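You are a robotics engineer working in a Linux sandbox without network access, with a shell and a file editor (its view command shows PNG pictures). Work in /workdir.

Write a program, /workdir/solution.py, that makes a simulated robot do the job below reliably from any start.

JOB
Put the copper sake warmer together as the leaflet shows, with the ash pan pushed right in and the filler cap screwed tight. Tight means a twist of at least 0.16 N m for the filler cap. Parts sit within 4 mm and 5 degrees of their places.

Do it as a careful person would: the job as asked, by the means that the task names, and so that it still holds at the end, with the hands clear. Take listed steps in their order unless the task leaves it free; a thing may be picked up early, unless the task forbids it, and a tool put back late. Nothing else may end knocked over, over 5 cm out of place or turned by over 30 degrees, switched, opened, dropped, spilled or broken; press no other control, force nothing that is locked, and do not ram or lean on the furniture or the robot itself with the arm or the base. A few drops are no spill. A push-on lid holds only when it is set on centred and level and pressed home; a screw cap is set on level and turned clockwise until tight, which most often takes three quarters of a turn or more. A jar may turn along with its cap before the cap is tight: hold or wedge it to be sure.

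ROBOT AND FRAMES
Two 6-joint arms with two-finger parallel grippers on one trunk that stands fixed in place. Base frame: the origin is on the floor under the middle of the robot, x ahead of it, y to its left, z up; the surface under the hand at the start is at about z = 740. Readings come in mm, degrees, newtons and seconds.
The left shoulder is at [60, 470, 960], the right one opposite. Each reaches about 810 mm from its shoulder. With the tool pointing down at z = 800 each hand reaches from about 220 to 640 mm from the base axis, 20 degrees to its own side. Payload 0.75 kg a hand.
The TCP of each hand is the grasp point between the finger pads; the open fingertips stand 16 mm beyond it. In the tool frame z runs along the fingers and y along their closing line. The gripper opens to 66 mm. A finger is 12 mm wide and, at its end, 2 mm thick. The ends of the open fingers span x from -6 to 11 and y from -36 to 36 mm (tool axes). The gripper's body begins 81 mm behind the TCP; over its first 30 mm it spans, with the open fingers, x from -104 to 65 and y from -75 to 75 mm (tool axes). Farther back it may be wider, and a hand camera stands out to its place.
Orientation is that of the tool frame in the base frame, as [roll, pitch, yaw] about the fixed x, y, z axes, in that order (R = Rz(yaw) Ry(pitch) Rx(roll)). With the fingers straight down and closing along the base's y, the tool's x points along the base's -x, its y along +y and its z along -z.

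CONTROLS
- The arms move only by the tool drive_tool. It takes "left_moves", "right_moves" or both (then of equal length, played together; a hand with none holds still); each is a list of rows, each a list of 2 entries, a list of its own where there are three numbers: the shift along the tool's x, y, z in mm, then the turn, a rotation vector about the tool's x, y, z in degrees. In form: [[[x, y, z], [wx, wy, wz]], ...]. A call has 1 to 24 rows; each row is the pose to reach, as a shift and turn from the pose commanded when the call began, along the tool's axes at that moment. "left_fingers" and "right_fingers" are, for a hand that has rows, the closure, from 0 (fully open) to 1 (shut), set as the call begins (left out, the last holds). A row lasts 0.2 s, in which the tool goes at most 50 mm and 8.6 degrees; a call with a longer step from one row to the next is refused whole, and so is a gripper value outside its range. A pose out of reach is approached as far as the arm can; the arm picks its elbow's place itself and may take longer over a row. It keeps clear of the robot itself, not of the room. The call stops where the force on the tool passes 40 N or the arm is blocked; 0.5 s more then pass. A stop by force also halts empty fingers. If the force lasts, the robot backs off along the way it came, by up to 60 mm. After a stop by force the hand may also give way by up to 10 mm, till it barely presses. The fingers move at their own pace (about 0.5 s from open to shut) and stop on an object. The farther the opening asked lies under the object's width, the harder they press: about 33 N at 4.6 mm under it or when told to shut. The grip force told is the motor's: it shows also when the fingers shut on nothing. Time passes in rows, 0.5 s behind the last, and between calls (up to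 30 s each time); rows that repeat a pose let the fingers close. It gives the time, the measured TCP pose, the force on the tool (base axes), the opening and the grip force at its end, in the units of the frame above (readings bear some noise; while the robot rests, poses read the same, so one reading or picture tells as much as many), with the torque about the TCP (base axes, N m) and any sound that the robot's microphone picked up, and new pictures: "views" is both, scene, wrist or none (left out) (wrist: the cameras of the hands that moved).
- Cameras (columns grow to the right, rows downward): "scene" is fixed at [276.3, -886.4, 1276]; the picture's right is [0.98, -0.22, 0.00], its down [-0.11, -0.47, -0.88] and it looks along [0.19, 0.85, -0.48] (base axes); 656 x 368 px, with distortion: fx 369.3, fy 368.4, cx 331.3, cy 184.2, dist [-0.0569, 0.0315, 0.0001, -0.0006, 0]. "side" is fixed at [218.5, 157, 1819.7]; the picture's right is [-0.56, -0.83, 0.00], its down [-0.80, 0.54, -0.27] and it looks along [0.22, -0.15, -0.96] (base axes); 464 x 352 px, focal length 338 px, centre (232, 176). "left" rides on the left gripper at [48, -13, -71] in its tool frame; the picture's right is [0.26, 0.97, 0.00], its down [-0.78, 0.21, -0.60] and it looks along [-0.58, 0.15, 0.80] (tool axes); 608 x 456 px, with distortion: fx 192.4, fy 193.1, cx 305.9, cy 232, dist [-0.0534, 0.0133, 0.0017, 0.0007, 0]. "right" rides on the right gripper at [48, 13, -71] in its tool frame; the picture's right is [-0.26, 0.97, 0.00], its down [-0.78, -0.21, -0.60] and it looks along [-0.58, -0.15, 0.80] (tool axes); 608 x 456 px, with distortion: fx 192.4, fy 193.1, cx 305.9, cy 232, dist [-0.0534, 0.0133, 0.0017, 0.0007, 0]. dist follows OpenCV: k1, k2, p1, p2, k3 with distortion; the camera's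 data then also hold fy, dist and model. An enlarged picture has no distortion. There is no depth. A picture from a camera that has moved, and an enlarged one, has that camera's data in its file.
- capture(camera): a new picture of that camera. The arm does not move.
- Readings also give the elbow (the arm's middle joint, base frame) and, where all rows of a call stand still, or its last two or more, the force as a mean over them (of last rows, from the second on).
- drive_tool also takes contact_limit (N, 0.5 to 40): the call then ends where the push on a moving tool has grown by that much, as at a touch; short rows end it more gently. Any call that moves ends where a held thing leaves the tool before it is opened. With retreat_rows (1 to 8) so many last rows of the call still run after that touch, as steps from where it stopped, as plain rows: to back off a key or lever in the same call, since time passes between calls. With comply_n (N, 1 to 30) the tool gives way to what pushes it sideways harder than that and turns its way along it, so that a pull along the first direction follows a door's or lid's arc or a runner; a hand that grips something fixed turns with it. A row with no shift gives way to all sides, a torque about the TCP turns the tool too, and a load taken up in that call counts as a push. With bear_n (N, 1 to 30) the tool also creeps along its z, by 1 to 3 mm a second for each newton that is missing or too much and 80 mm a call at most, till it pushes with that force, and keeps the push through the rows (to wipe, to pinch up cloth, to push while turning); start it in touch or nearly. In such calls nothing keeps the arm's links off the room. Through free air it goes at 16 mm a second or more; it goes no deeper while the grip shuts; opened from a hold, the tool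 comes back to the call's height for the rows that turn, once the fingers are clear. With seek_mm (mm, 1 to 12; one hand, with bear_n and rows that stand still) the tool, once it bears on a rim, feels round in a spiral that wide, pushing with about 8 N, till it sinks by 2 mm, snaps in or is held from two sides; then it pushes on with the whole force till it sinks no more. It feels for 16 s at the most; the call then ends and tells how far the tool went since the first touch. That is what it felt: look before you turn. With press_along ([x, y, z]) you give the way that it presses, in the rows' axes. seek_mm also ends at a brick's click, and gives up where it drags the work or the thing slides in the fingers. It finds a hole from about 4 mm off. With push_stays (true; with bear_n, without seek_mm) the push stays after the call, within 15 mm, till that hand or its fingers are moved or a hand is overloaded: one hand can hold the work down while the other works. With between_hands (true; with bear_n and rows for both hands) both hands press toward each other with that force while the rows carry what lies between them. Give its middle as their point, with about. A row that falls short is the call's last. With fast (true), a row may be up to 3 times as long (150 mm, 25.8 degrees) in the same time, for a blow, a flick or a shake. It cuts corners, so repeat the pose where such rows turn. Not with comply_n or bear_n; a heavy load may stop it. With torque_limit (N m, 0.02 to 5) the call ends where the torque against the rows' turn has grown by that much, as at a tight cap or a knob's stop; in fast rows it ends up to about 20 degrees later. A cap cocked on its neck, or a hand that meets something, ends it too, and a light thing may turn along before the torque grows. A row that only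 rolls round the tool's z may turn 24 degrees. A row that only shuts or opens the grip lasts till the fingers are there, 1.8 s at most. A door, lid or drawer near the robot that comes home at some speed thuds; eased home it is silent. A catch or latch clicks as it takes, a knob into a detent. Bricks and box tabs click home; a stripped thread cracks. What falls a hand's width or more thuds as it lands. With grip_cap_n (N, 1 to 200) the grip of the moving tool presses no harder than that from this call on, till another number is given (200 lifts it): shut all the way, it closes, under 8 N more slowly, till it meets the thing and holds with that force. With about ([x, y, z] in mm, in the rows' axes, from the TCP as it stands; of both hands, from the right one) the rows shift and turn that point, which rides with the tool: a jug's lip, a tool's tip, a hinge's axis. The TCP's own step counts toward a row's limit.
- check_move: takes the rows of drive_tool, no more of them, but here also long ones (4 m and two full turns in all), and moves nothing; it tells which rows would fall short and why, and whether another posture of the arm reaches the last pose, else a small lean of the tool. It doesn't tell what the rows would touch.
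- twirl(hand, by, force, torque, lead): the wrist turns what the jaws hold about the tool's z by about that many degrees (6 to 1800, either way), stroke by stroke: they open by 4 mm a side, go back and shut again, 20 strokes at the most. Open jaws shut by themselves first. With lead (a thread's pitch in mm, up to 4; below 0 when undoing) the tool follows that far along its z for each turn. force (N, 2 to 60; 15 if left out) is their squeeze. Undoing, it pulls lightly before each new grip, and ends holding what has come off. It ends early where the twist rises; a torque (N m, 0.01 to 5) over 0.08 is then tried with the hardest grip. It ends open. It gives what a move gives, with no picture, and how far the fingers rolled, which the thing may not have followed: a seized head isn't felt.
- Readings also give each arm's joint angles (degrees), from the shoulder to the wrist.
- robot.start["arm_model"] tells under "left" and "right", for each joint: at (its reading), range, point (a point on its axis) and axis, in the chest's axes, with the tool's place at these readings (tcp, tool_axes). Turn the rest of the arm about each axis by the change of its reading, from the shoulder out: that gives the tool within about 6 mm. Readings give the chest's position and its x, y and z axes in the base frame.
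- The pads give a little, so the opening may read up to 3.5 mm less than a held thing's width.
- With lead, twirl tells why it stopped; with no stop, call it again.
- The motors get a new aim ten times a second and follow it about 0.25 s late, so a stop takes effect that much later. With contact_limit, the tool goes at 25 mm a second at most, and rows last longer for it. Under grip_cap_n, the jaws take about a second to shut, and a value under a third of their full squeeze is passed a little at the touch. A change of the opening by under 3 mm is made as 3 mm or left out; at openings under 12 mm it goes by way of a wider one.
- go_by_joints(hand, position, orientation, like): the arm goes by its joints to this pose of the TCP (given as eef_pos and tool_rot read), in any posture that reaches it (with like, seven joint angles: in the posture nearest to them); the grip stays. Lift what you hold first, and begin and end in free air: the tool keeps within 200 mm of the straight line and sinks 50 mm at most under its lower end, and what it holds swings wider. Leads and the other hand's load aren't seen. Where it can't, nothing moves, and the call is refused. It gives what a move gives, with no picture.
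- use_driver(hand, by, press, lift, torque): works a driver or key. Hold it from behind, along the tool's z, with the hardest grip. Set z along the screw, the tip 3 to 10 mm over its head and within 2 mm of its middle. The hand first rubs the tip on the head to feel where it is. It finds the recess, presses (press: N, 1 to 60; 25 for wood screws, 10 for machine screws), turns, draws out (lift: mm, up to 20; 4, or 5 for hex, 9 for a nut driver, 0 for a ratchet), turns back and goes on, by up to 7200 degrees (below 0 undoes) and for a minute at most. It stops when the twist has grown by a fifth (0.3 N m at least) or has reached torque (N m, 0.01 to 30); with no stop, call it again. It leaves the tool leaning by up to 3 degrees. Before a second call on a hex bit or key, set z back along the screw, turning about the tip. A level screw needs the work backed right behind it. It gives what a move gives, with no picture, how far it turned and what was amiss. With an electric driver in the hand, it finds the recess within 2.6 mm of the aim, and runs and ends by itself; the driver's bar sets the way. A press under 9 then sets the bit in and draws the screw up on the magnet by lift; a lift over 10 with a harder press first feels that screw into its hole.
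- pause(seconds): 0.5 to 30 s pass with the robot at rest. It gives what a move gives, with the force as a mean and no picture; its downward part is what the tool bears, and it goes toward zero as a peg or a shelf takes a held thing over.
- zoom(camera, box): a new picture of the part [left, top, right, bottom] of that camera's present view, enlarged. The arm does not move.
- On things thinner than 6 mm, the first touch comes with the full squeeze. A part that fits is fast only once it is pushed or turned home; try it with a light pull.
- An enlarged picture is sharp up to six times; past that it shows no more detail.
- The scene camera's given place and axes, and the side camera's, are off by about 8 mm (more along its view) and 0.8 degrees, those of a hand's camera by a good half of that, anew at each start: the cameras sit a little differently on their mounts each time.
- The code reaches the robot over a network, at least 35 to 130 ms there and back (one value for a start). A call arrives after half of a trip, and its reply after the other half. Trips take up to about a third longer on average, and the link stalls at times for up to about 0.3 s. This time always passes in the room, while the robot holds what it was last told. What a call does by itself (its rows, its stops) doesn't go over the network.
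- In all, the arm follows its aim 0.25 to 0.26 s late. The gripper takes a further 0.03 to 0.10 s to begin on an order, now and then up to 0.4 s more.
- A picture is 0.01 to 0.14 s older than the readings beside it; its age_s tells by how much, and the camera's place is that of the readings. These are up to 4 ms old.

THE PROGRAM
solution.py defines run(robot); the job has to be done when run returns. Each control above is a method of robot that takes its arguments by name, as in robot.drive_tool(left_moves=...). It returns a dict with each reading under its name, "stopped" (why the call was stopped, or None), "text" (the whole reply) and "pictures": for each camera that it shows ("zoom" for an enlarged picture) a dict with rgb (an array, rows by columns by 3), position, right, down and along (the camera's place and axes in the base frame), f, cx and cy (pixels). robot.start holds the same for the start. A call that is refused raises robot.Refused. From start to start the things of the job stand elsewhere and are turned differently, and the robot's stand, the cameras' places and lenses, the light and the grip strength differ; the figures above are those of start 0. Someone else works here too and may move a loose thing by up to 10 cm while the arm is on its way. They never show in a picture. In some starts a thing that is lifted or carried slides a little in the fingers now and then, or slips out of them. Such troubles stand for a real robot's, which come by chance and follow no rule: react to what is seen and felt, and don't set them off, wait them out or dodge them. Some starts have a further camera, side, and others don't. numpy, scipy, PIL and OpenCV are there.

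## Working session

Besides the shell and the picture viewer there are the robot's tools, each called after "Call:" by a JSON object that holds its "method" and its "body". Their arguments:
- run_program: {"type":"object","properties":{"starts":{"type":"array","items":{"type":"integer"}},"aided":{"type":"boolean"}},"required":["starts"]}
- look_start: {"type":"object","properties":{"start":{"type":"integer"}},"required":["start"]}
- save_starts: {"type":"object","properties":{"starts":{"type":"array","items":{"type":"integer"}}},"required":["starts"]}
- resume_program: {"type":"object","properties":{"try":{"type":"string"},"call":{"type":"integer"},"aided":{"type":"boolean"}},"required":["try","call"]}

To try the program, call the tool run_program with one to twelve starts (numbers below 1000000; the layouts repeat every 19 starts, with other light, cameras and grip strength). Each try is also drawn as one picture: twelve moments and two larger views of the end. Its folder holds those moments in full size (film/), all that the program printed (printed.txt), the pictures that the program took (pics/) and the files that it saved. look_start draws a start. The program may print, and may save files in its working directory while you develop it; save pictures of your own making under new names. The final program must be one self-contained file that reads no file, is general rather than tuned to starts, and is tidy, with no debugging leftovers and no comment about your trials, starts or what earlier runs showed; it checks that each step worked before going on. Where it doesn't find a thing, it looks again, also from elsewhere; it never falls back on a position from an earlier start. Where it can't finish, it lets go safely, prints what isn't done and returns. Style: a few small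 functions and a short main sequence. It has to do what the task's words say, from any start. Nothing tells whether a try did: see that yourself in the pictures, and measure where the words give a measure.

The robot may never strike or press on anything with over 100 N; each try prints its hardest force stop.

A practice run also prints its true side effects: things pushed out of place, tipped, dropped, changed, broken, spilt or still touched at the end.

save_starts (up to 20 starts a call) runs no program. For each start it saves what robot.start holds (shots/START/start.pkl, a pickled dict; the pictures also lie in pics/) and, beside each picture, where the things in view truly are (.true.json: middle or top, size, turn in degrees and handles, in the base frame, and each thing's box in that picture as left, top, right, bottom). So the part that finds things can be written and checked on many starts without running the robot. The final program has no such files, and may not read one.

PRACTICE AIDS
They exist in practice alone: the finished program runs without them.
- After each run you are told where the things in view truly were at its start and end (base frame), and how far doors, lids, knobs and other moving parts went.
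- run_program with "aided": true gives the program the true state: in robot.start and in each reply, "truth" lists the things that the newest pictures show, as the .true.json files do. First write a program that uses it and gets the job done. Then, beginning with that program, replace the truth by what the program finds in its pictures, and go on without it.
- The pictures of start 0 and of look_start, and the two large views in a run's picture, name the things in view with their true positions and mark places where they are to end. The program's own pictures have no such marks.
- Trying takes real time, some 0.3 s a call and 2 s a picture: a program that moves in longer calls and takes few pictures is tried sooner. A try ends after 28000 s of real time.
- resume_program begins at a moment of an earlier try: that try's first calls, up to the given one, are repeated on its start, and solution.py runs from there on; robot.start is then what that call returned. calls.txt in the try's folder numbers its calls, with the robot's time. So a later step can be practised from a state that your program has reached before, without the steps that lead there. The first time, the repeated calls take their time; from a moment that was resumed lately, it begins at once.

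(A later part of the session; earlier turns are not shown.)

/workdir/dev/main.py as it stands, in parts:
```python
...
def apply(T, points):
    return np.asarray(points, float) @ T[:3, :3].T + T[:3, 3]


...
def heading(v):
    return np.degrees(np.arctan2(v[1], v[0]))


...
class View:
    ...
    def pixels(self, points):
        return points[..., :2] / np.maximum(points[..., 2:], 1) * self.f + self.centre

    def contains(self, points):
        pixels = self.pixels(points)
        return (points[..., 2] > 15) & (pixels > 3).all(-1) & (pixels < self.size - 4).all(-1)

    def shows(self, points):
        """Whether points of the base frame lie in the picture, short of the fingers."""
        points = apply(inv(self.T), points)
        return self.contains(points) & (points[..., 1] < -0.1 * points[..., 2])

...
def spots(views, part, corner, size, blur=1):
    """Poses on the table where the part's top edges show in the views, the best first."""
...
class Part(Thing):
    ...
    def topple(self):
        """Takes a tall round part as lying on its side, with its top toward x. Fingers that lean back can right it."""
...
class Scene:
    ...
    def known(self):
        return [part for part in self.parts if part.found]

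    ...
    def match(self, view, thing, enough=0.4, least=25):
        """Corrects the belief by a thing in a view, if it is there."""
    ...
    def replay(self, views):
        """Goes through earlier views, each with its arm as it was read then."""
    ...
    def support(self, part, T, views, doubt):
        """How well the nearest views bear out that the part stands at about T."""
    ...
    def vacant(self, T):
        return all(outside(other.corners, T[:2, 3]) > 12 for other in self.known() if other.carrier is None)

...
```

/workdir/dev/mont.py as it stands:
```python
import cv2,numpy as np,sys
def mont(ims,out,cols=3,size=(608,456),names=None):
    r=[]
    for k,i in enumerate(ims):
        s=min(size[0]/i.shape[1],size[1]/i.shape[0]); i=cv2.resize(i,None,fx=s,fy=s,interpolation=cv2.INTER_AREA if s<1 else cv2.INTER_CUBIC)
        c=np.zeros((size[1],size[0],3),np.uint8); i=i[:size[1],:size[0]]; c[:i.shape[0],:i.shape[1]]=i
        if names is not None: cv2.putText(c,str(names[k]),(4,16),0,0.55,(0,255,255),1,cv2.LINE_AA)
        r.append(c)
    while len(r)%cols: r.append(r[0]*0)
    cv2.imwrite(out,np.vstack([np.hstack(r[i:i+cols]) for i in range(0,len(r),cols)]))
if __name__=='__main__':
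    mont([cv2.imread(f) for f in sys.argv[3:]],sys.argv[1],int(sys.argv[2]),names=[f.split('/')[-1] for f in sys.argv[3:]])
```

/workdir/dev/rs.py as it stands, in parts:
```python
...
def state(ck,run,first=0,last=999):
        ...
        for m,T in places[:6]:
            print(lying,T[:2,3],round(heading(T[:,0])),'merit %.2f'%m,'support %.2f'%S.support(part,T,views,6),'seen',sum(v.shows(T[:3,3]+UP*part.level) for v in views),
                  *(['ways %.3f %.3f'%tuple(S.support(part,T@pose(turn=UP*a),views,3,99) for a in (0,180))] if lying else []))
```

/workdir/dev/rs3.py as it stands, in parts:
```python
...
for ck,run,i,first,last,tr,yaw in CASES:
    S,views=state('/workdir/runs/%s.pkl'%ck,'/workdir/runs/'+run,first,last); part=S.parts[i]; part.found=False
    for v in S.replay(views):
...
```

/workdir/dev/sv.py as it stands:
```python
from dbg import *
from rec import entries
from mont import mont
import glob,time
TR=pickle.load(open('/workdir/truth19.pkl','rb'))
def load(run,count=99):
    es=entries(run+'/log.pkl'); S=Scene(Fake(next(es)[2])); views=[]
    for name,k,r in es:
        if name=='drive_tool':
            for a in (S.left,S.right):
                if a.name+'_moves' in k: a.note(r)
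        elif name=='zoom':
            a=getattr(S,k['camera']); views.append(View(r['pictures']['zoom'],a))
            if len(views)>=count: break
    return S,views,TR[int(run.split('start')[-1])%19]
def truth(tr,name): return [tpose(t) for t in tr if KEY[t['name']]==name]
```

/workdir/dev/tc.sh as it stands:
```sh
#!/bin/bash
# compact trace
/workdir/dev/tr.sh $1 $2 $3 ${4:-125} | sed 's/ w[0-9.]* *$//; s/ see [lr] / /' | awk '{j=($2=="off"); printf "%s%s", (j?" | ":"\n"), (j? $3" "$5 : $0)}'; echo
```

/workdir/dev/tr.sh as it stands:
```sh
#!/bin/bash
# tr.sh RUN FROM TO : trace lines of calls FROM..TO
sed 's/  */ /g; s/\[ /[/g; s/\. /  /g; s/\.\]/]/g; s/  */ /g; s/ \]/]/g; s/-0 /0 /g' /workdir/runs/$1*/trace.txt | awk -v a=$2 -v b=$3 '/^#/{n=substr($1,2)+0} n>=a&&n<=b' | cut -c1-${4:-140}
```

Call:
{"method": "run_program", "body": {"starts": [44,45,47,48,49,50,52,53,54,56]}}

```text
start 44: the program ran to its end; ended at 908 s after 589 calls; force stops 0; side effects: none; picture: runs/063_start44/film.png
truly, at the start (base frame, mm): copper warmer body middle [582.0, -37.0, 809.0], turned -92.0 degrees; ash pan middle [407.0, 119.0, 755.0], turned -87.0 degrees; iron fire pot middle [551.0, 313.0, 778.0], turned -93.0 degrees; charcoal briquette middle [327.0, 209.0, 763.0], turned -96.0 degrees; snack grill middle [713.0, 226.0, 772.0], turned 39.0 degrees; bath cover middle [445.0, -347.0, 757.0], turned -86.0 degrees; tin beaker middle [581.0, -309.0, 798.0], turned -88.0 degrees; beaker lid middle [404.0, -93.0, 754.0], turned -82.0 degrees; tin beaker middle [562.0, -418.0, 798.0], turned -73.0 degrees; beaker lid middle [348.0, -190.0, 754.0], turned -69.0 degrees; sake thermometer middle [629.0, 354.0, 786.0], turned -90.0 degrees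; filler cap middle [388.0, 26.0, 749.0], turned -73.0 degrees
truly, at the end (base frame, mm): copper warmer body middle [464.0, -9.0, 809.0], turned -118.0 degrees; ash pan middle [472.0, 100.0, 768.0], turned -118.0 degrees; iron fire pot middle [511.0, 79.0, 844.0], turned -120.0 degrees; charcoal briquette middle [510.0, 79.0, 875.0], turned -94.0 degrees; snack grill middle [512.0, 79.0, 882.0], turned 62.0 degrees; bath cover middle [453.0, -30.0, 876.0], turned -118.0 degrees; tin beaker middle [488.0, -13.0, 842.0], turned -56.0 degrees; beaker lid middle [458.0, -71.0, 907.0], turned -95.0 degrees; tin beaker middle [458.0, -70.0, 842.0], turned -26.0 degrees; beaker lid middle [488.0, -13.0, 907.0], turned -126.0 degrees; sake thermometer middle [404.0, -46.0, 841.0], turned -121.0 degrees; filler cap middle [400.0, -130.0, 876.0], turned 53.0 degrees
#97 the filler cap is not where it was

start 45: the program ran to its end; ended at 1029 s after 684 calls; force stops 0; side effects: none; picture: runs/063_start45/film.png
truly, at the start (base frame, mm): copper warmer body middle [628.0, 24.0, 809.0], turned -86.0 degrees; ash pan middle [410.0, 233.0, 755.0], turned -77.0 degrees; iron fire pot middle [553.0, 389.0, 778.0], turned -102.0 degrees; charcoal briquette middle [448.0, 407.0, 763.0], turned -58.0 degrees; snack grill middle [747.0, 316.0, 772.0], turned -14.0 degrees; bath cover middle [473.0, -297.0, 757.0], turned -78.0 degrees; tin beaker middle [644.0, -217.0, 798.0], turned -83.0 degrees; beaker lid middle [403.0, -40.0, 754.0], turned -76.0 degrees; tin beaker middle [595.0, -333.0, 798.0], turned -90.0 degrees; beaker lid middle [471.0, -136.0, 754.0], turned -98.0 degrees; sake thermometer middle [629.0, 454.0, 786.0], turned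 -90.0 degrees; filler cap middle [411.0, 94.0, 749.0], turned -70.0 degrees
truly, at the end (base frame, mm): copper warmer body middle [469.0, 7.0, 809.0], turned -116.0 degrees; ash pan middle [472.0, 116.0, 768.0], turned -116.0 degrees; iron fire pot middle [512.0, 97.0, 844.0], turned -127.0 degrees; charcoal briquette middle [513.0, 97.0, 875.0], turned -83.0 degrees; snack grill middle [513.0, 96.0, 882.0], turned -116.0 degrees; bath cover middle [458.0, -16.0, 876.0], turned -116.0 degrees; tin beaker middle [464.0, -55.0, 842.0], turned -63.0 degrees; beaker lid middle [465.0, -55.0, 907.0], turned -71.0 degrees; tin beaker middle [493.0, 4.0, 842.0], turned -53.0 degrees; beaker lid middle [493.0, 4.0, 907.0], turned -151.0 degrees; sake thermometer middle [409.0, -33.0, 841.0], turned -117.0 degrees; filler cap middle [409.0, -117.0, 876.0], turned -21.0 degrees
#98 the filler cap is not where it was

start 47: the program ran to its end; ended at 943 s after 619 calls; force stops 0; side effects: none; picture: runs/063_start47/film.png
truly, at the start (base frame, mm): copper warmer body middle [570.0, -40.0, 809.0], turned -89.0 degrees; ash pan middle [446.0, 185.0, 755.0], turned -87.0 degrees; iron fire pot middle [544.0, 290.0, 778.0], turned -88.0 degrees; charcoal briquette middle [418.0, 310.0, 763.0], turned -64.0 degrees; snack grill middle [643.0, 192.0, 772.0], turned -3.0 degrees; bath cover middle [504.0, -390.0, 757.0], turned -94.0 degrees; tin beaker middle [630.0, -257.0, 798.0], turned -92.0 degrees; beaker lid middle [368.0, -43.0, 754.0], turned -89.0 degrees; tin beaker middle [643.0, -327.0, 798.0], turned -97.0 degrees; beaker lid middle [453.0, -188.0, 754.0], turned -101.0 degrees; sake thermometer middle [629.0, 354.0, 786.0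], turned -90.0 degrees; filler cap middle [421.0, 61.0, 749.0], turned -90.0 degrees
truly, at the end (base frame, mm): copper warmer body middle [468.0, -6.0, 809.0], turned -114.0 degrees; ash pan middle [469.0, 103.0, 768.0], turned -114.0 degrees; iron fire pot middle [510.0, 84.0, 844.0], turned -113.0 degrees; charcoal briquette middle [511.0, 83.0, 875.0], turned -73.0 degrees; snack grill middle [509.0, 85.0, 882.0], turned 66.0 degrees; bath cover middle [459.0, -28.0, 876.0], turned -114.0 degrees; tin beaker middle [493.0, -7.0, 842.0], turned -26.0 degrees; beaker lid middle [493.0, -7.0, 907.0], turned -88.0 degrees; tin beaker middle [467.0, -67.0, 842.0], turned -69.0 degrees; beaker lid middle [467.0, -67.0, 907.0], turned -98.0 degrees; sake thermometer middle [411.0, -47.0, 841.0], turned -115.0 degrees; filler cap middle [412.0, -131.0, 876.0], turned -45.0 degrees

start 48: the program ran to its end; ended at 941 s after 641 calls; force stops 0; side effects: none; picture: runs/063_start48/film.png
truly, at the start (base frame, mm): copper warmer body middle [629.0, 63.0, 809.0], turned -77.0 degrees; ash pan middle [405.0, 217.0, 755.0], turned -55.0 degrees; iron fire pot middle [557.0, 391.0, 778.0], turned -78.0 degrees; charcoal briquette middle [378.0, 388.0, 763.0], turned -108.0 degrees; snack grill middle [638.0, 354.0, 772.0], turned 3.0 degrees; bath cover middle [417.0, -273.0, 757.0], turned -62.0 degrees; tin beaker middle [684.0, -155.0, 798.0], turned -124.0 degrees; beaker lid middle [347.0, 82.0, 754.0], turned -78.0 degrees; tin beaker middle [560.0, -307.0, 798.0], turned -102.0 degrees; beaker lid middle [462.0, -102.0, 754.0], turned -59.0 degrees; sake thermometer middle [629.0, 454.0, 786.0], turned -90.0 degrees; filler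 cap middle [483.0, 21.0, 749.0], turned -91.0 degrees
truly, at the end (base frame, mm): copper warmer body middle [465.0, 12.0, 809.0], turned -107.0 degrees; ash pan middle [453.0, 120.0, 768.0], turned -107.0 degrees; iron fire pot middle [494.0, 107.0, 844.0], turned -109.0 degrees; charcoal briquette middle [494.0, 107.0, 875.0], turned -140.0 degrees; snack grill middle [495.0, 108.0, 882.0], turned 72.0 degrees; bath cover middle [458.0, -11.0, 876.0], turned -107.0 degrees; tin beaker middle [471.0, -48.0, 842.0], turned -110.0 degrees; beaker lid middle [472.0, -48.0, 907.0], turned 160.0 degrees; tin beaker middle [489.0, 13.0, 842.0], turned -73.0 degrees; beaker lid middle [490.0, 13.0, 907.0], turned -136.0 degrees; sake thermometer middle [412.0, -34.0, 841.0], turned -108.0 degrees; filler cap middle [424.0, -119.0, 876.0], turned -89.0 degrees

start 49: the program ran to its end; ended at 1042 s after 668 calls; force stops 0; side effects: none; picture: runs/063_start49/film.png
truly, at the start (base frame, mm): copper warmer body middle [604.0, -88.0, 809.0], turned -88.0 degrees; ash pan middle [407.0, 101.0, 755.0], turned -57.0 degrees; iron fire pot middle [557.0, 296.0, 778.0], turned -68.0 degrees; charcoal briquette middle [540.0, 177.0, 763.0], turned -58.0 degrees; snack grill middle [706.0, 211.0, 772.0], turned -25.0 degrees; bath cover middle [426.0, -351.0, 757.0], turned -87.0 degrees; tin beaker middle [658.0, -325.0, 798.0], turned -108.0 degrees; beaker lid middle [388.0, -132.0, 754.0], turned -101.0 degrees; tin beaker middle [622.0, -432.0, 798.0], turned -54.0 degrees; beaker lid middle [475.0, -140.0, 754.0], turned -66.0 degrees; sake thermometer middle [629.0, 354.0, 786.0], turned -90.0 degrees; filler cap middle [404.0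, -35.0, 749.0], turned -118.0 degrees
truly, at the end (base frame, mm): copper warmer body middle [462.0, -5.0, 809.0], turned -115.0 degrees; ash pan middle [464.0, 104.0, 768.0], turned -115.0 degrees; iron fire pot middle [505.0, 85.0, 844.0], turned -92.0 degrees; charcoal briquette middle [506.0, 84.0, 875.0], turned -8.0 degrees; snack grill middle [505.0, 85.0, 882.0], turned -115.0 degrees; bath cover middle [452.0, -27.0, 876.0], turned -116.0 degrees; tin beaker middle [459.0, -68.0, 842.0], turned -73.0 degrees; beaker lid middle [458.0, -68.0, 907.0], turned -126.0 degrees; tin beaker middle [488.0, -7.0, 842.0], turned -4.0 degrees; beaker lid middle [488.0, -7.0, 907.0], turned -88.0 degrees; sake thermometer middle [404.0, -44.0, 841.0], turned -119.0 degrees; filler cap middle [403.0, -129.0, 876.0], turned -109.0 degrees
#492 the beaker lid is not where it was

start 50: the program ran to its end; ended at 953 s after 619 calls; force stops 0; side effects: none; picture: runs/063_start50/film.png
truly, at the start (base frame, mm): copper warmer body middle [572.0, -37.0, 809.0], turned -85.0 degrees; ash pan middle [476.0, 184.0, 755.0], turned -97.0 degrees; iron fire pot middle [516.0, 319.0, 778.0], turned -81.0 degrees; charcoal briquette middle [347.0, 242.0, 763.0], turned -99.0 degrees; snack grill middle [729.0, 125.0, 772.0], turned 2.0 degrees; bath cover middle [449.0, -355.0, 757.0], turned -94.0 degrees; tin beaker middle [646.0, -295.0, 798.0], turned -91.0 degrees; beaker lid middle [412.0, -146.0, 754.0], turned -85.0 degrees; tin beaker middle [627.0, -449.0, 798.0], turned -109.0 degrees; beaker lid middle [373.0, -225.0, 754.0], turned -97.0 degrees; sake thermometer middle [629.0, 354.0, 786.0], turned -90.0 degrees; filler cap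 middle [394.0, -66.0, 749.0], turned -84.0 degrees
truly, at the end (base frame, mm): copper warmer body middle [459.0, 7.0, 809.0], turned -120.0 degrees; ash pan middle [470.0, 115.0, 768.0], turned -120.0 degrees; iron fire pot middle [508.0, 95.0, 844.0], turned -114.0 degrees; charcoal briquette middle [508.0, 94.0, 875.0], turned -114.0 degrees; snack grill middle [509.0, 93.0, 882.0], turned -120.0 degrees; bath cover middle [447.0, -15.0, 876.0], turned -120.0 degrees; tin beaker middle [451.0, -56.0, 842.0], turned -60.0 degrees; beaker lid middle [451.0, -56.0, 907.0], turned -85.0 degrees; tin beaker middle [483.0, 2.0, 842.0], turned -60.0 degrees; beaker lid middle [483.0, 3.0, 907.0], turned -145.0 degrees; sake thermometer middle [397.0, -29.0, 841.0], turned -121.0 degrees; filler cap middle [391.0, -112.0, 876.0], turned 13.0 degrees

start 52: the program ran to its end; ended at 751 s after 444 calls; force stops 0; side effects: none; picture: runs/063_start52/film.png
truly, at the start (base frame, mm): copper warmer body middle [628.0, -80.0, 809.0], turned -77.0 degrees; ash pan middle [478.0, 185.0, 755.0], turned -71.0 degrees; iron fire pot middle [554.0, 313.0, 778.0], turned -72.0 degrees; charcoal briquette middle [327.0, 233.0, 763.0], turned -59.0 degrees; snack grill middle [690.0, 204.0, 772.0], turned 18.0 degrees; bath cover middle [423.0, -345.0, 757.0], turned -89.0 degrees; tin beaker middle [554.0, -303.0, 798.0], turned -82.0 degrees; beaker lid middle [377.0, -33.0, 754.0], turned -75.0 degrees; tin beaker middle [699.0, -417.0, 798.0], turned -123.0 degrees; beaker lid middle [397.0, -132.0, 754.0], turned -68.0 degrees; sake thermometer middle [629.0, 354.0, 786.0], turned -90.0 degrees; filler cap middle [450.0, -5.0, 749.0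], turned -107.0 degrees
truly, at the end (base frame, mm): copper warmer body middle [462.0, -27.0, 809.0], turned -121.0 degrees; ash pan middle [475.0, 80.0, 768.0], turned -121.0 degrees; iron fire pot middle [617.0, 145.0, 768.0], turned -26.0 degrees; charcoal briquette middle [327.0, 233.0, 763.0], turned -59.0 degrees; snack grill middle [690.0, 204.0, 772.0], turned 18.0 degrees; bath cover middle [423.0, -345.0, 757.0], turned -89.0 degrees; tin beaker middle [554.0, -303.0, 798.0], turned -82.0 degrees; beaker lid middle [259.0, -100.0, 754.0], turned -15.0 degrees; tin beaker middle [699.0, -417.0, 798.0], turned -123.0 degrees; beaker lid middle [337.0, -222.0, 754.0], turned -68.0 degrees; sake thermometer middle [629.0, 354.0, 786.0], turned -90.0 degrees; filler cap middle [280.0, -177.0, 749.0], turned -61.0 degrees
#246 the fire pot is not where it was
#284 the fire pot is not to be found
#347 the fire pot is out of reach
#400 the fire pot is not where it was
GAVE UP the fire pot #443 the fire pot is not to be found

start 53: the program ran to its end; ended at 917 s after 604 calls; force stops 0; side effects: none; picture: runs/063_start53/film.png
truly, at the start (base frame, mm): copper warmer body middle [580.0, -50.0, 809.0], turned -97.0 degrees; ash pan middle [397.0, 162.0, 755.0], turned -85.0 degrees; iron fire pot middle [545.0, 327.0, 778.0], turned -95.0 degrees; charcoal briquette middle [397.0, 256.0, 763.0], turned -96.0 degrees; snack grill middle [684.0, 188.0, 772.0], turned 5.0 degrees; bath cover middle [470.0, -400.0, 757.0], turned -52.0 degrees; tin beaker middle [716.0, -278.0, 798.0], turned -123.0 degrees; beaker lid middle [405.0, -149.0, 754.0], turned -116.0 degrees; tin beaker middle [647.0, -396.0, 798.0], turned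 -113.0 degrees; beaker lid middle [481.0, -255.0, 754.0], turned -78.0 degrees; sake thermometer middle [629.0, 354.0, 786.0], turned -90.0 degrees; filler cap middle [400.0, -59.0, 749.0], turned -88.0 degrees
truly, at the end (base frame, mm): copper warmer body middle [452.0, -3.0, 809.0], turned -119.0 degrees; ash pan middle [463.0, 106.0, 768.0], turned -119.0 degrees; iron fire pot middle [501.0, 83.0, 844.0], turned -124.0 degrees; charcoal briquette middle [502.0, 82.0, 875.0], turned -111.0 degrees; snack grill middle [502.0, 84.0, 882.0], turned 61.0 degrees; bath cover middle [441.0, -24.0, 876.0], turned -119.0 degrees; tin beaker middle [446.0, -63.0, 842.0], turned -91.0 degrees; beaker lid middle [446.0, -63.0, 907.0], turned -117.0 degrees; tin beaker middle [477.0, -6.0, 842.0], turned -68.0 degrees; beaker lid middle [478.0, -6.0, 907.0], turned -62.0 degrees; sake thermometer middle [391.0, -38.0, 841.0], turned -121.0 degrees; filler cap middle [385.0, -122.0, 876.0], turned 64.0 degrees
#144 the body is not where it was

start 54: the program ran to its end; ended at 996 s after 621 calls; force stops 0; side effects: none; picture: runs/063_start54/film.png
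truly, at the start (base frame, mm): copper warmer body middle [602.0, -95.0, 809.0], turned -71.0 degrees; ash pan middle [486.0, 143.0, 755.0], turned -83.0 degrees; iron fire pot middle [528.0, 336.0, 778.0], turned -104.0 degrees; charcoal briquette middle [527.0, 258.0, 763.0], turned -89.0 degrees; snack grill middle [649.0, 168.0, 772.0], turned -7.0 degrees; bath cover middle [463.0, -401.0, 757.0], turned -79.0 degrees; tin beaker middle [618.0, -319.0, 798.0], turned -87.0 degrees; beaker lid middle [420.0, -146.0, 754.0], turned -75.0 degrees; tin beaker middle [675.0, -391.0, 798.0], turned -82.0 degrees; beaker lid middle [319.0, -110.0, 754.0], turned -98.0 degrees; sake thermometer middle [629.0, 354.0, 786.0], turned -90.0 degrees; filler cap middle [410.0, 7.0, 749.0], turned -79.0 degrees
truly, at the end (base frame, mm): copper warmer body middle [463.0, -3.0, 809.0], turned -116.0 degrees; ash pan middle [467.0, 106.0, 768.0], turned -116.0 degrees; iron fire pot middle [507.0, 86.0, 844.0], turned -130.0 degrees; charcoal briquette middle [508.0, 85.0, 875.0], turned -99.0 degrees; snack grill middle [507.0, 87.0, 882.0], turned -116.0 degrees; bath cover middle [452.0, -25.0, 876.0], turned -116.0 degrees; tin beaker middle [488.0, -5.0, 842.0], turned -56.0 degrees; beaker lid middle [460.0, -64.0, 907.0], turned -70.0 degrees; tin beaker middle [459.0, -64.0, 842.0], turned -49.0 degrees; beaker lid middle [487.0, -4.0, 907.0], turned -111.0 degrees; sake thermometer middle [404.0, -42.0, 841.0], turned -118.0 degrees; filler cap middle [403.0, -126.0, 876.0], turned -101.0 degrees

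start 56: the program ran to its end; ended at 1025 s after 712 calls; force stops 0; side effects: none; picture: runs/063_start56/film.png
truly, at the start (base frame, mm): copper warmer body middle [592.0, -54.0, 809.0], turned -82.0 degrees; ash pan middle [387.0, 102.0, 755.0], turned -96.0 degrees; iron fire pot middle [516.0, 305.0, 778.0], turned -101.0 degrees; charcoal briquette middle [543.0, 194.0, 763.0], turned -109.0 degrees; snack grill middle [653.0, 243.0, 772.0], turned 4.0 degrees; bath cover middle [491.0, -398.0, 757.0], turned -91.0 degrees; tin beaker middle [635.0, -288.0, 798.0], turned -121.0 degrees; beaker lid middle [401.0, -77.0, 754.0], turned -60.0 degrees; tin beaker middle [632.0, -374.0, 798.0], turned -61.0 degrees; beaker lid middle [339.0, -176.0, 754.0], turned -83.0 degrees; sake thermometer middle [629.0, 354.0, 786.0], turned -90.0 degrees; filler cap middle [413.0, 11.0, 749.0], turned -105.0 degrees
truly, at the end (base frame, mm): copper warmer body middle [456.0, -29.0, 809.0], turned -114.0 degrees; ash pan middle [457.0, 80.0, 768.0], turned -114.0 degrees; iron fire pot middle [498.0, 62.0, 844.0], turned -126.0 degrees; charcoal briquette middle [499.0, 61.0, 875.0], turned -119.0 degrees; snack grill middle [498.0, 61.0, 882.0], turned 66.0 degrees; bath cover middle [447.0, -52.0, 876.0], turned -114.0 degrees; tin beaker middle [454.0, -91.0, 842.0], turned -99.0 degrees; beaker lid middle [454.0, -91.0, 907.0], turned -99.0 degrees; tin beaker middle [482.0, -31.0, 842.0], turned -26.0 degrees; beaker lid middle [482.0, -31.0, 907.0], turned -79.0 degrees; sake thermometer middle [399.0, -70.0, 841.0], turned -116.0 degrees; filler cap middle [399.0, -154.0, 876.0], turned -105.0 degrees
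#357 the bath cover is not where it was
#584 the beaker lid does not sit in its place
```

```bash
cd /workdir/runs/063_start52; awk '{n=substr($1,2)+0} n>=228' trace.txt | grep -v "^#[0-9]*   mv" | cut -c1-150 | head -120
```

```text
#229   grip 30 -> 29.6
#230 DONE the ash pan
#230 CHECKPOINT 3
#230 seat fire pot body
#233 take left fire pot tilt25 hd-15
#234   grip 66 -> 65.6
#238   see l fire pot 0.74 n220 [-0.7 -0.8  0.3  0.1  0.1 -0. ]
#240   see l fire pot 0.80 n197 [-0.5  0.   0.5  0.   0.1  0. ]
#243   grip 0 -> 55.6
#245   see l fire pot 0.77 n207 [ 0.2  0.2 -0.1 -0.1 -0.5 -0. ]
#245 carry fire pot
#246 SOUND heard: thud
#246 SETBACK the fire pot is not where it was
#246 recover
#284   support [ 792. -104.] -106 0.304
#284   support [302. 492.] 91 0.263
#284   support [ 764. -224.] -91 0.442
#284   support [244. 492.] -91 0.205
#284   support [418.  70.] -120 0.141
#284   support [258. 492.] 91 0.249
#284 SETBACK the fire pot is not to be found
#284 recover
#288   see l fingers 0.36 n135 NO
#288   see l body 0.87 n592 [-0.1  0.3  0.2 -0.1 -0.  -0. ]
#326   support [ 792. -104.] -106 0.316
#326   support [ 766. -226.] -91 0.448
#326   support [242. 492.] 91 0.248
#326   support [ 776. -226.] -91 0.487
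#326   support [300. 492.] 91 0.259
#326   support [544. 176.] -115 0.595
#326   openness 1 0.00
#326   openness -1 -0.14
#326 draw_near
#326 seat fire pot body
#326 stand_up fire pot
#326 set_aside fire pot
#327 take left fire pot tilt21 hd0
#328   grip 66 -> 65.6
#332   see l fire pot 0.56/0.56/0.56 n164 [-0.3 -1.4  0.2  0.   0.2 -0. ]
#334   see l fire pot 0.63 n162 [-0.1  0.1  0.4  0.   0.1  0. ]
#336   grip 0 -> 55.4
#338   see l fire pot 0.68 n158 [-1.5  2.6  0.1 -1.5  0.2  0.6]
#338 carry fire pot
#342   see l fire pot 0.66 n158 [ 0.  -0.  -0.   0.  -0.2 -0.1]
#345   grip 66 -> 66.0
#347   see l fire pot 0.54/0.54/0.55 n141 [ 1.2  3.   0.2  0.   0.1 -0.5]
#347 SETBACK the fire pot is out of reach
#347 recover
#349   grip 66 -> 66.0
#390   support [ 790. -104.] -106 0.305
#390   support [300. 492.] 91 0.263
#390   support [520. 222.] 62 0.665
#390   support [242. 492.] -91 0.179
#390   support [ 764. -224.] -91 0.439
#390   support [312. 586.] 168 0.349
#390   openness 1 -0.11
#390   openness -1 -0.48
#390 draw_near
#390 seat fire pot body
#390 stand_up fire pot
#391 take left fire pot tilt25 hd0
#392   grip 66 -> 66.0
#395   see l fire pot 0.70 n128 [ 1.2  1.   0.1 -0.   0.1  0.4]
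#397   see l fire pot 0.74 n126 [-0.4  0.4  0.1 -0.  -0.  -0.2]
#399   grip 0 -> 54.8
#400 SETBACK the fire pot is not where it was
#400 recover
#402   grip 50 -> 50.4
#443   support [ 792. -102.] -106 0.315
#443   support [300. 492.] 91 0.260
#443   support [ 764. -222.] 86 0.411
#443   support [242. 492.] -91 0.204
#443   support [324. 188.] -91 0.212
#443   support [ 760. -430.] -14 0.161
#443 GAVE UP the fire pot the fire pot is not to be found
```

View /workdir/runs/063_start52/film.png

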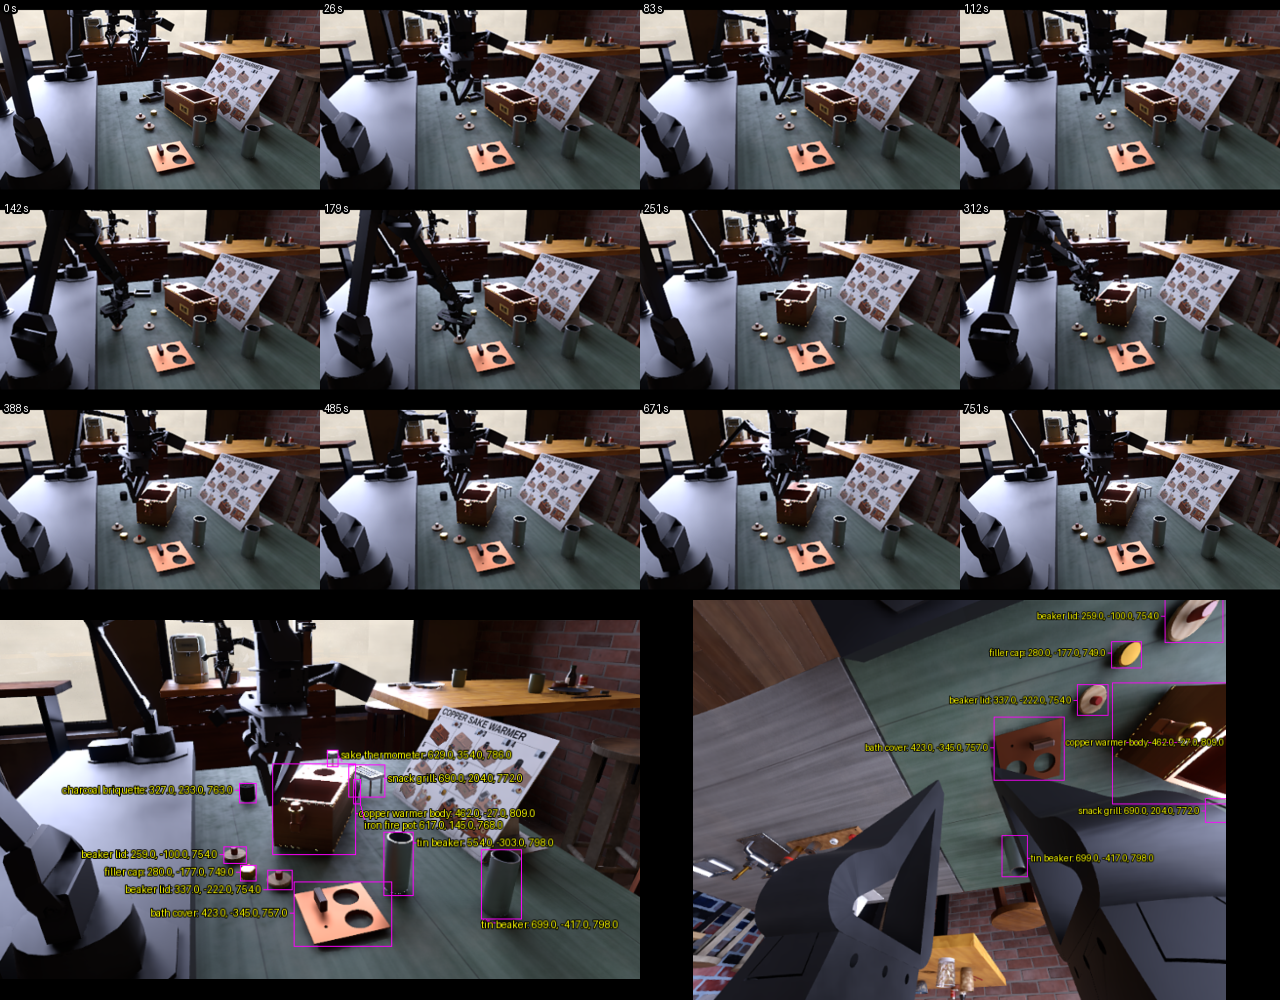

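```bash
cd /workdir/runs/063_start52; ../../dev/tc.sh 063_start52 243 247 170; ../../dev/tc.sh 063_start52 338 349 170;  ../../dev/tc.sh 063_start52 395 403 170; ls ov | tr '\n' ' ' | cut -c400-; cd /workdir/dev; python3 mont.py /tmp/m.png 4 $(for n in 245 334 338 347 395 397; do echo ../runs/063_start52/ov/$n.jpg; done) 
```

```text
#243 grip 0 -> 55.6
#244 mv l [0 0 60] miss [-3.8 1.6 -7.4 0.2 1.1 0.3] F [1 -1 -11]
#245 fire pot 0.77 n207 [0.2 0.2 -0.1 -0.1 -0.5 -0]
#245 carry fire pot
#246 SOUND heard: thud
#246 mv l [0 0 103] miss [1.2 -1.6 9 -0.3 -0.9 -0.1] F [5 -3 2] w0.0 STOP ow 6 (left hand): the held thing left the tool; the commanded pose is now the measured one 
#246 SETBACK the fire pot is not where it was
#246 recover

#338 fire pot 0.68 n158 [-1.5 2.6 0.1 -1.5 0.2 0.6]
#338 carry fire pot
#339 mv l [0 0 103] miss [-0.6 0.6 1.3 0 -0.1 0.1] F [3 -1 -9]
#340 mv l [-29 42 -1] miss [0.4 -2.4 1.4 -0.1 0.1 0.1] F [17 -8 -5]
#341 mv l [0 2 -132] miss [-0.1 -0.6 3.4 -0.3 -0.6 -0.4] F [2 -1 1]
#342 fire pot 0.66 n158 [0 0 0 0 -0.2 -0.1]
#343 mv l [2 1 -28] miss [3.4 -0.5 0.5 -0.1 -0.2 0.2] F [-12 6 2]
#344 mv l [0 0 0] miss [0.3 -0.2 0 -0.1 0.1 -0] F [-10 4 2]
#345 grip 66 -> 66.0
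#346 mv l [-4 13 42] miss [2.4 -0.8 3.6 -0.1 -0.5 -0.2] F [12 -5 -6]
#347 fire pot 0.54/0.54/0.55 n141 [1.2 3 0.2 0 0.1 -0.5]
#347 SETBACK the fire pot is out of reach
#347 recover
#348 mv l [0 0 0] miss [2.3 0 -0.1 -0.3 -0.2 0.1] F [15 -5 -5]
#349 grip 66 -> 66.0

#395 fire pot 0.70 n128 [1.2 1 0.1 0 0.1 0.4]
#396 mv l [2 4 -42] miss [0.6 -1.4 -1.8 0.2 0 -0.4] F [0 1 3]
#397 fire pot 0.74 n126 [-0.4 0.4 0.1 0 0 -0.2]
#398 mv l [-9 -13 -30] miss [0.5 -0.5 1.9 0 -0.4 -0.2] F [1 -1 4]
#399 grip 0 -> 54.8
#400 mv l [0 0 60] miss [0.2 0.3 -1.1 0.1 -0.1 0.1] F [8 -3 0] w0.0 STOP ow 7 (left hand): the held thing left the tool; the commanded pose is now the measured one 
#400 SETBACK the fire pot is not where it was
#400 recover
#401 mv l [0 0 0] miss [-0.1 0 -0.1 0 0.1 -0] F [2 -1 0]
#402 grip 50 -> 50.4
#403 mv l [7 13 42] miss [-1.2 0.7 -4.6 -0.2 0.5 -0.2] F [1 0 -7]
 167.jpg 169.jpg 170.jpg 172.jpg 173.jpg 175.jpg 176.jpg 178.jpg 180.jpg 181.jpg 183.jpg 184.jpg 186.jpg 191.jpg 193.jpg 198.jpg 199.jpg 201.jpg 202.jpg 204.jpg 205.jpg 207.jpg 208.jpg 210.jpg 211.jpg 213.jpg 214.jpg 216.jpg 217.jpg 219.jpg 220.jpg 222.jpg 223.jpg 227.jpg 238.jpg 240.jpg 245.jpg 248.jpg 250.jpg 252.jpg 254.jpg 256.jpg 258.jpg 260.jpg 262.jpg 264.jpg 268.jpg 270.jpg 272.jpg 274.jpg 276.jpg 278.jpg 280.jpg 282.jpg 284.jpg 288.jpg 290.jpg 292.jpg 294.jpg 296.jpg 298.jpg 300.jpg 302.jpg 304.jpg 306.jpg 310.jpg 312.jpg 314.jpg 316.jpg 318.jpg 320.jpg 322.jpg 324.jpg 326.jpg 332.jpg 334.jpg 338.jpg 342.jpg 347.jpg 354.jpg 356.jpg 358.jpg 360.jpg 362.jpg 364.jpg 366.jpg 368.jpg 370.jpg 374.jpg 376.jpg 378.jpg 380.jpg 382.jpg 384.jpg 386.jpg 388.jpg 390.jpg 395.jpg 397.jpg 407.jpg 409.jpg 411.jpg 413.jpg 415.jpg 417.jpg 419.jpg 421.jpg 423.jpg 427.jpg 429.jpg 431.jpg 433.jpg 435.jpg 437.jpg 439.jpg 441.jpg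 443.jpg 
```

View /tmp/m.png

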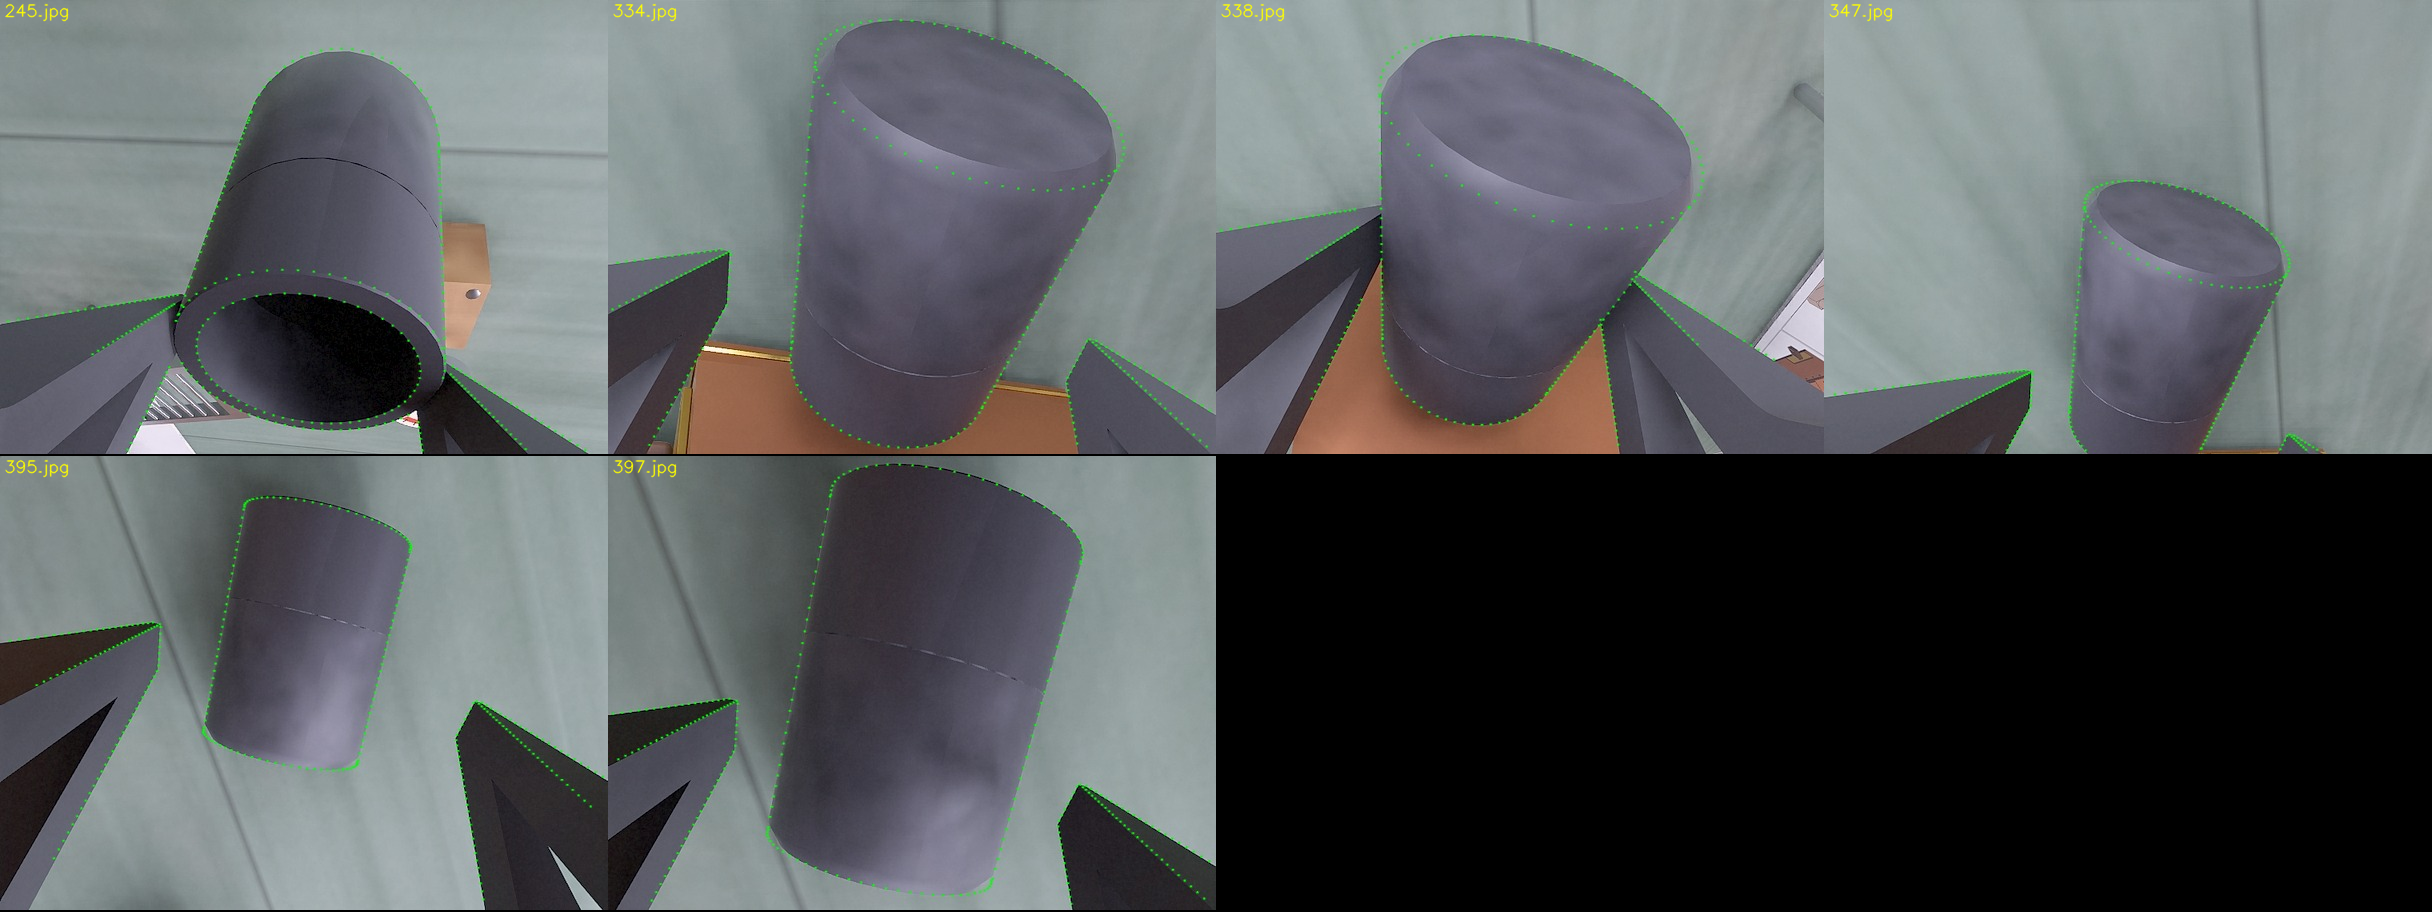

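```bash
cd /workdir/dev; cat > rs5.py <<'EOF'
from rs import *
import time
CASES=[('063_start52/ck_3','063_start52',4,246,284,(544,176),-115),('063_start52/ck_3','063_start52',4,402,443,(617,145),-26)]
for ck,run,i,first,last,tr,yaw in CASES:
    S,views=state('/workdir/runs/%s.pkl'%ck,'/workdir/runs/'+run,first,last); part=S.parts[i]; part.found=False
    for v in S.replay(views):
        for t in S.known(): S.match(v,t,.55)
    part.topple(); t0=time.time()
    places=[s for s in spots(views,part,(200,-640),(320,640)) if S.vacant(s[1])]; print('spots',time.time()-t0); t0=time.time()
    for m,T in places: print(T[:2,3],round(heading(T[:,0])),'merit %.2f'%m,'support %.2f'%S.support(part,T,views,6),'TRUE'*(norm(T[:2,3]-tr)<25))
    print('time',time.time()-t0)
    IM=[];NM=[]
    for v in S.replay(views):
        p=np.r_[tr,768]
        if v.contains(apply(inv(v.T),p)):
            u=v.pixels(apply(inv(v.T),p)); IM.append(cv2.getRectSubPix((255*(v.rgb[:,:,::-1]/255.)**.6).astype(np.uint8),(200,200),tuple(u.tolist()))); NM.append(v.arm.name[0]+str(bool(v.shows(p))))
    mont(IM,'/tmp/m%d.png'%first,6,(200,200),NM)
EOF
python3 rs5.py; python3 -c "
import cv2,numpy as np
cv2.imwrite('/tmp/m.png',np.vstack([cv2.imread('/tmp/m246.png'),cv2.imread('/tmp/m402.png')]))"
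```

```text
spots 2.0842947959899902Traceback (most recent call last):
  File "/workdir/dev/rs5.py", line 10, in <module>
    for m,T in places: print(T[:2,3],round(heading(T[:,0])),'merit %.2f'%m,'support %.2f'%S.support(part,T,views,6),'TRUE'*(norm(T[:2,3]-tr)<25))
                                                                                                                    ~~~~~~^^~~~~~~~~~~~~~~~~~~~~
TypeError: can't multiply sequence by non-int of type 'numpy.bool'
[ WARN:0@0.007] global loadsave.cpp:275 findDecoder imread_('/tmp/m246.png'): can't open/read file: check file path/integrity
[ WARN:0@0.007] global loadsave.cpp:275 findDecoder imread_('/tmp/m402.png'): can't open/read file: check file path/integrity
Traceback (most recent call last):
  File "<string>", line 3, in <module>
    cv2.imwrite('/tmp/m.png',np.vstack([cv2.imread('/tmp/m246.png'),cv2.imread('/tmp/m402.png')]))
    ~~~~~~~~~~~^^^^^^^^^^^^^^^^^^^^^^^^^^^^^^^^^^^^^^^^^^^^^^^^^^^^^^^^^^^^^^^^^^^^^^^^^^^^^^^^^^^
cv2.error: OpenCV(4.12.0) :-1: error: (-5:Bad argument) in function 'imwrite'
> Overload resolution failed:
>  - img data type = object is not supported
>  - Expected Ptr<cv::UMat> for argument 'img'
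```

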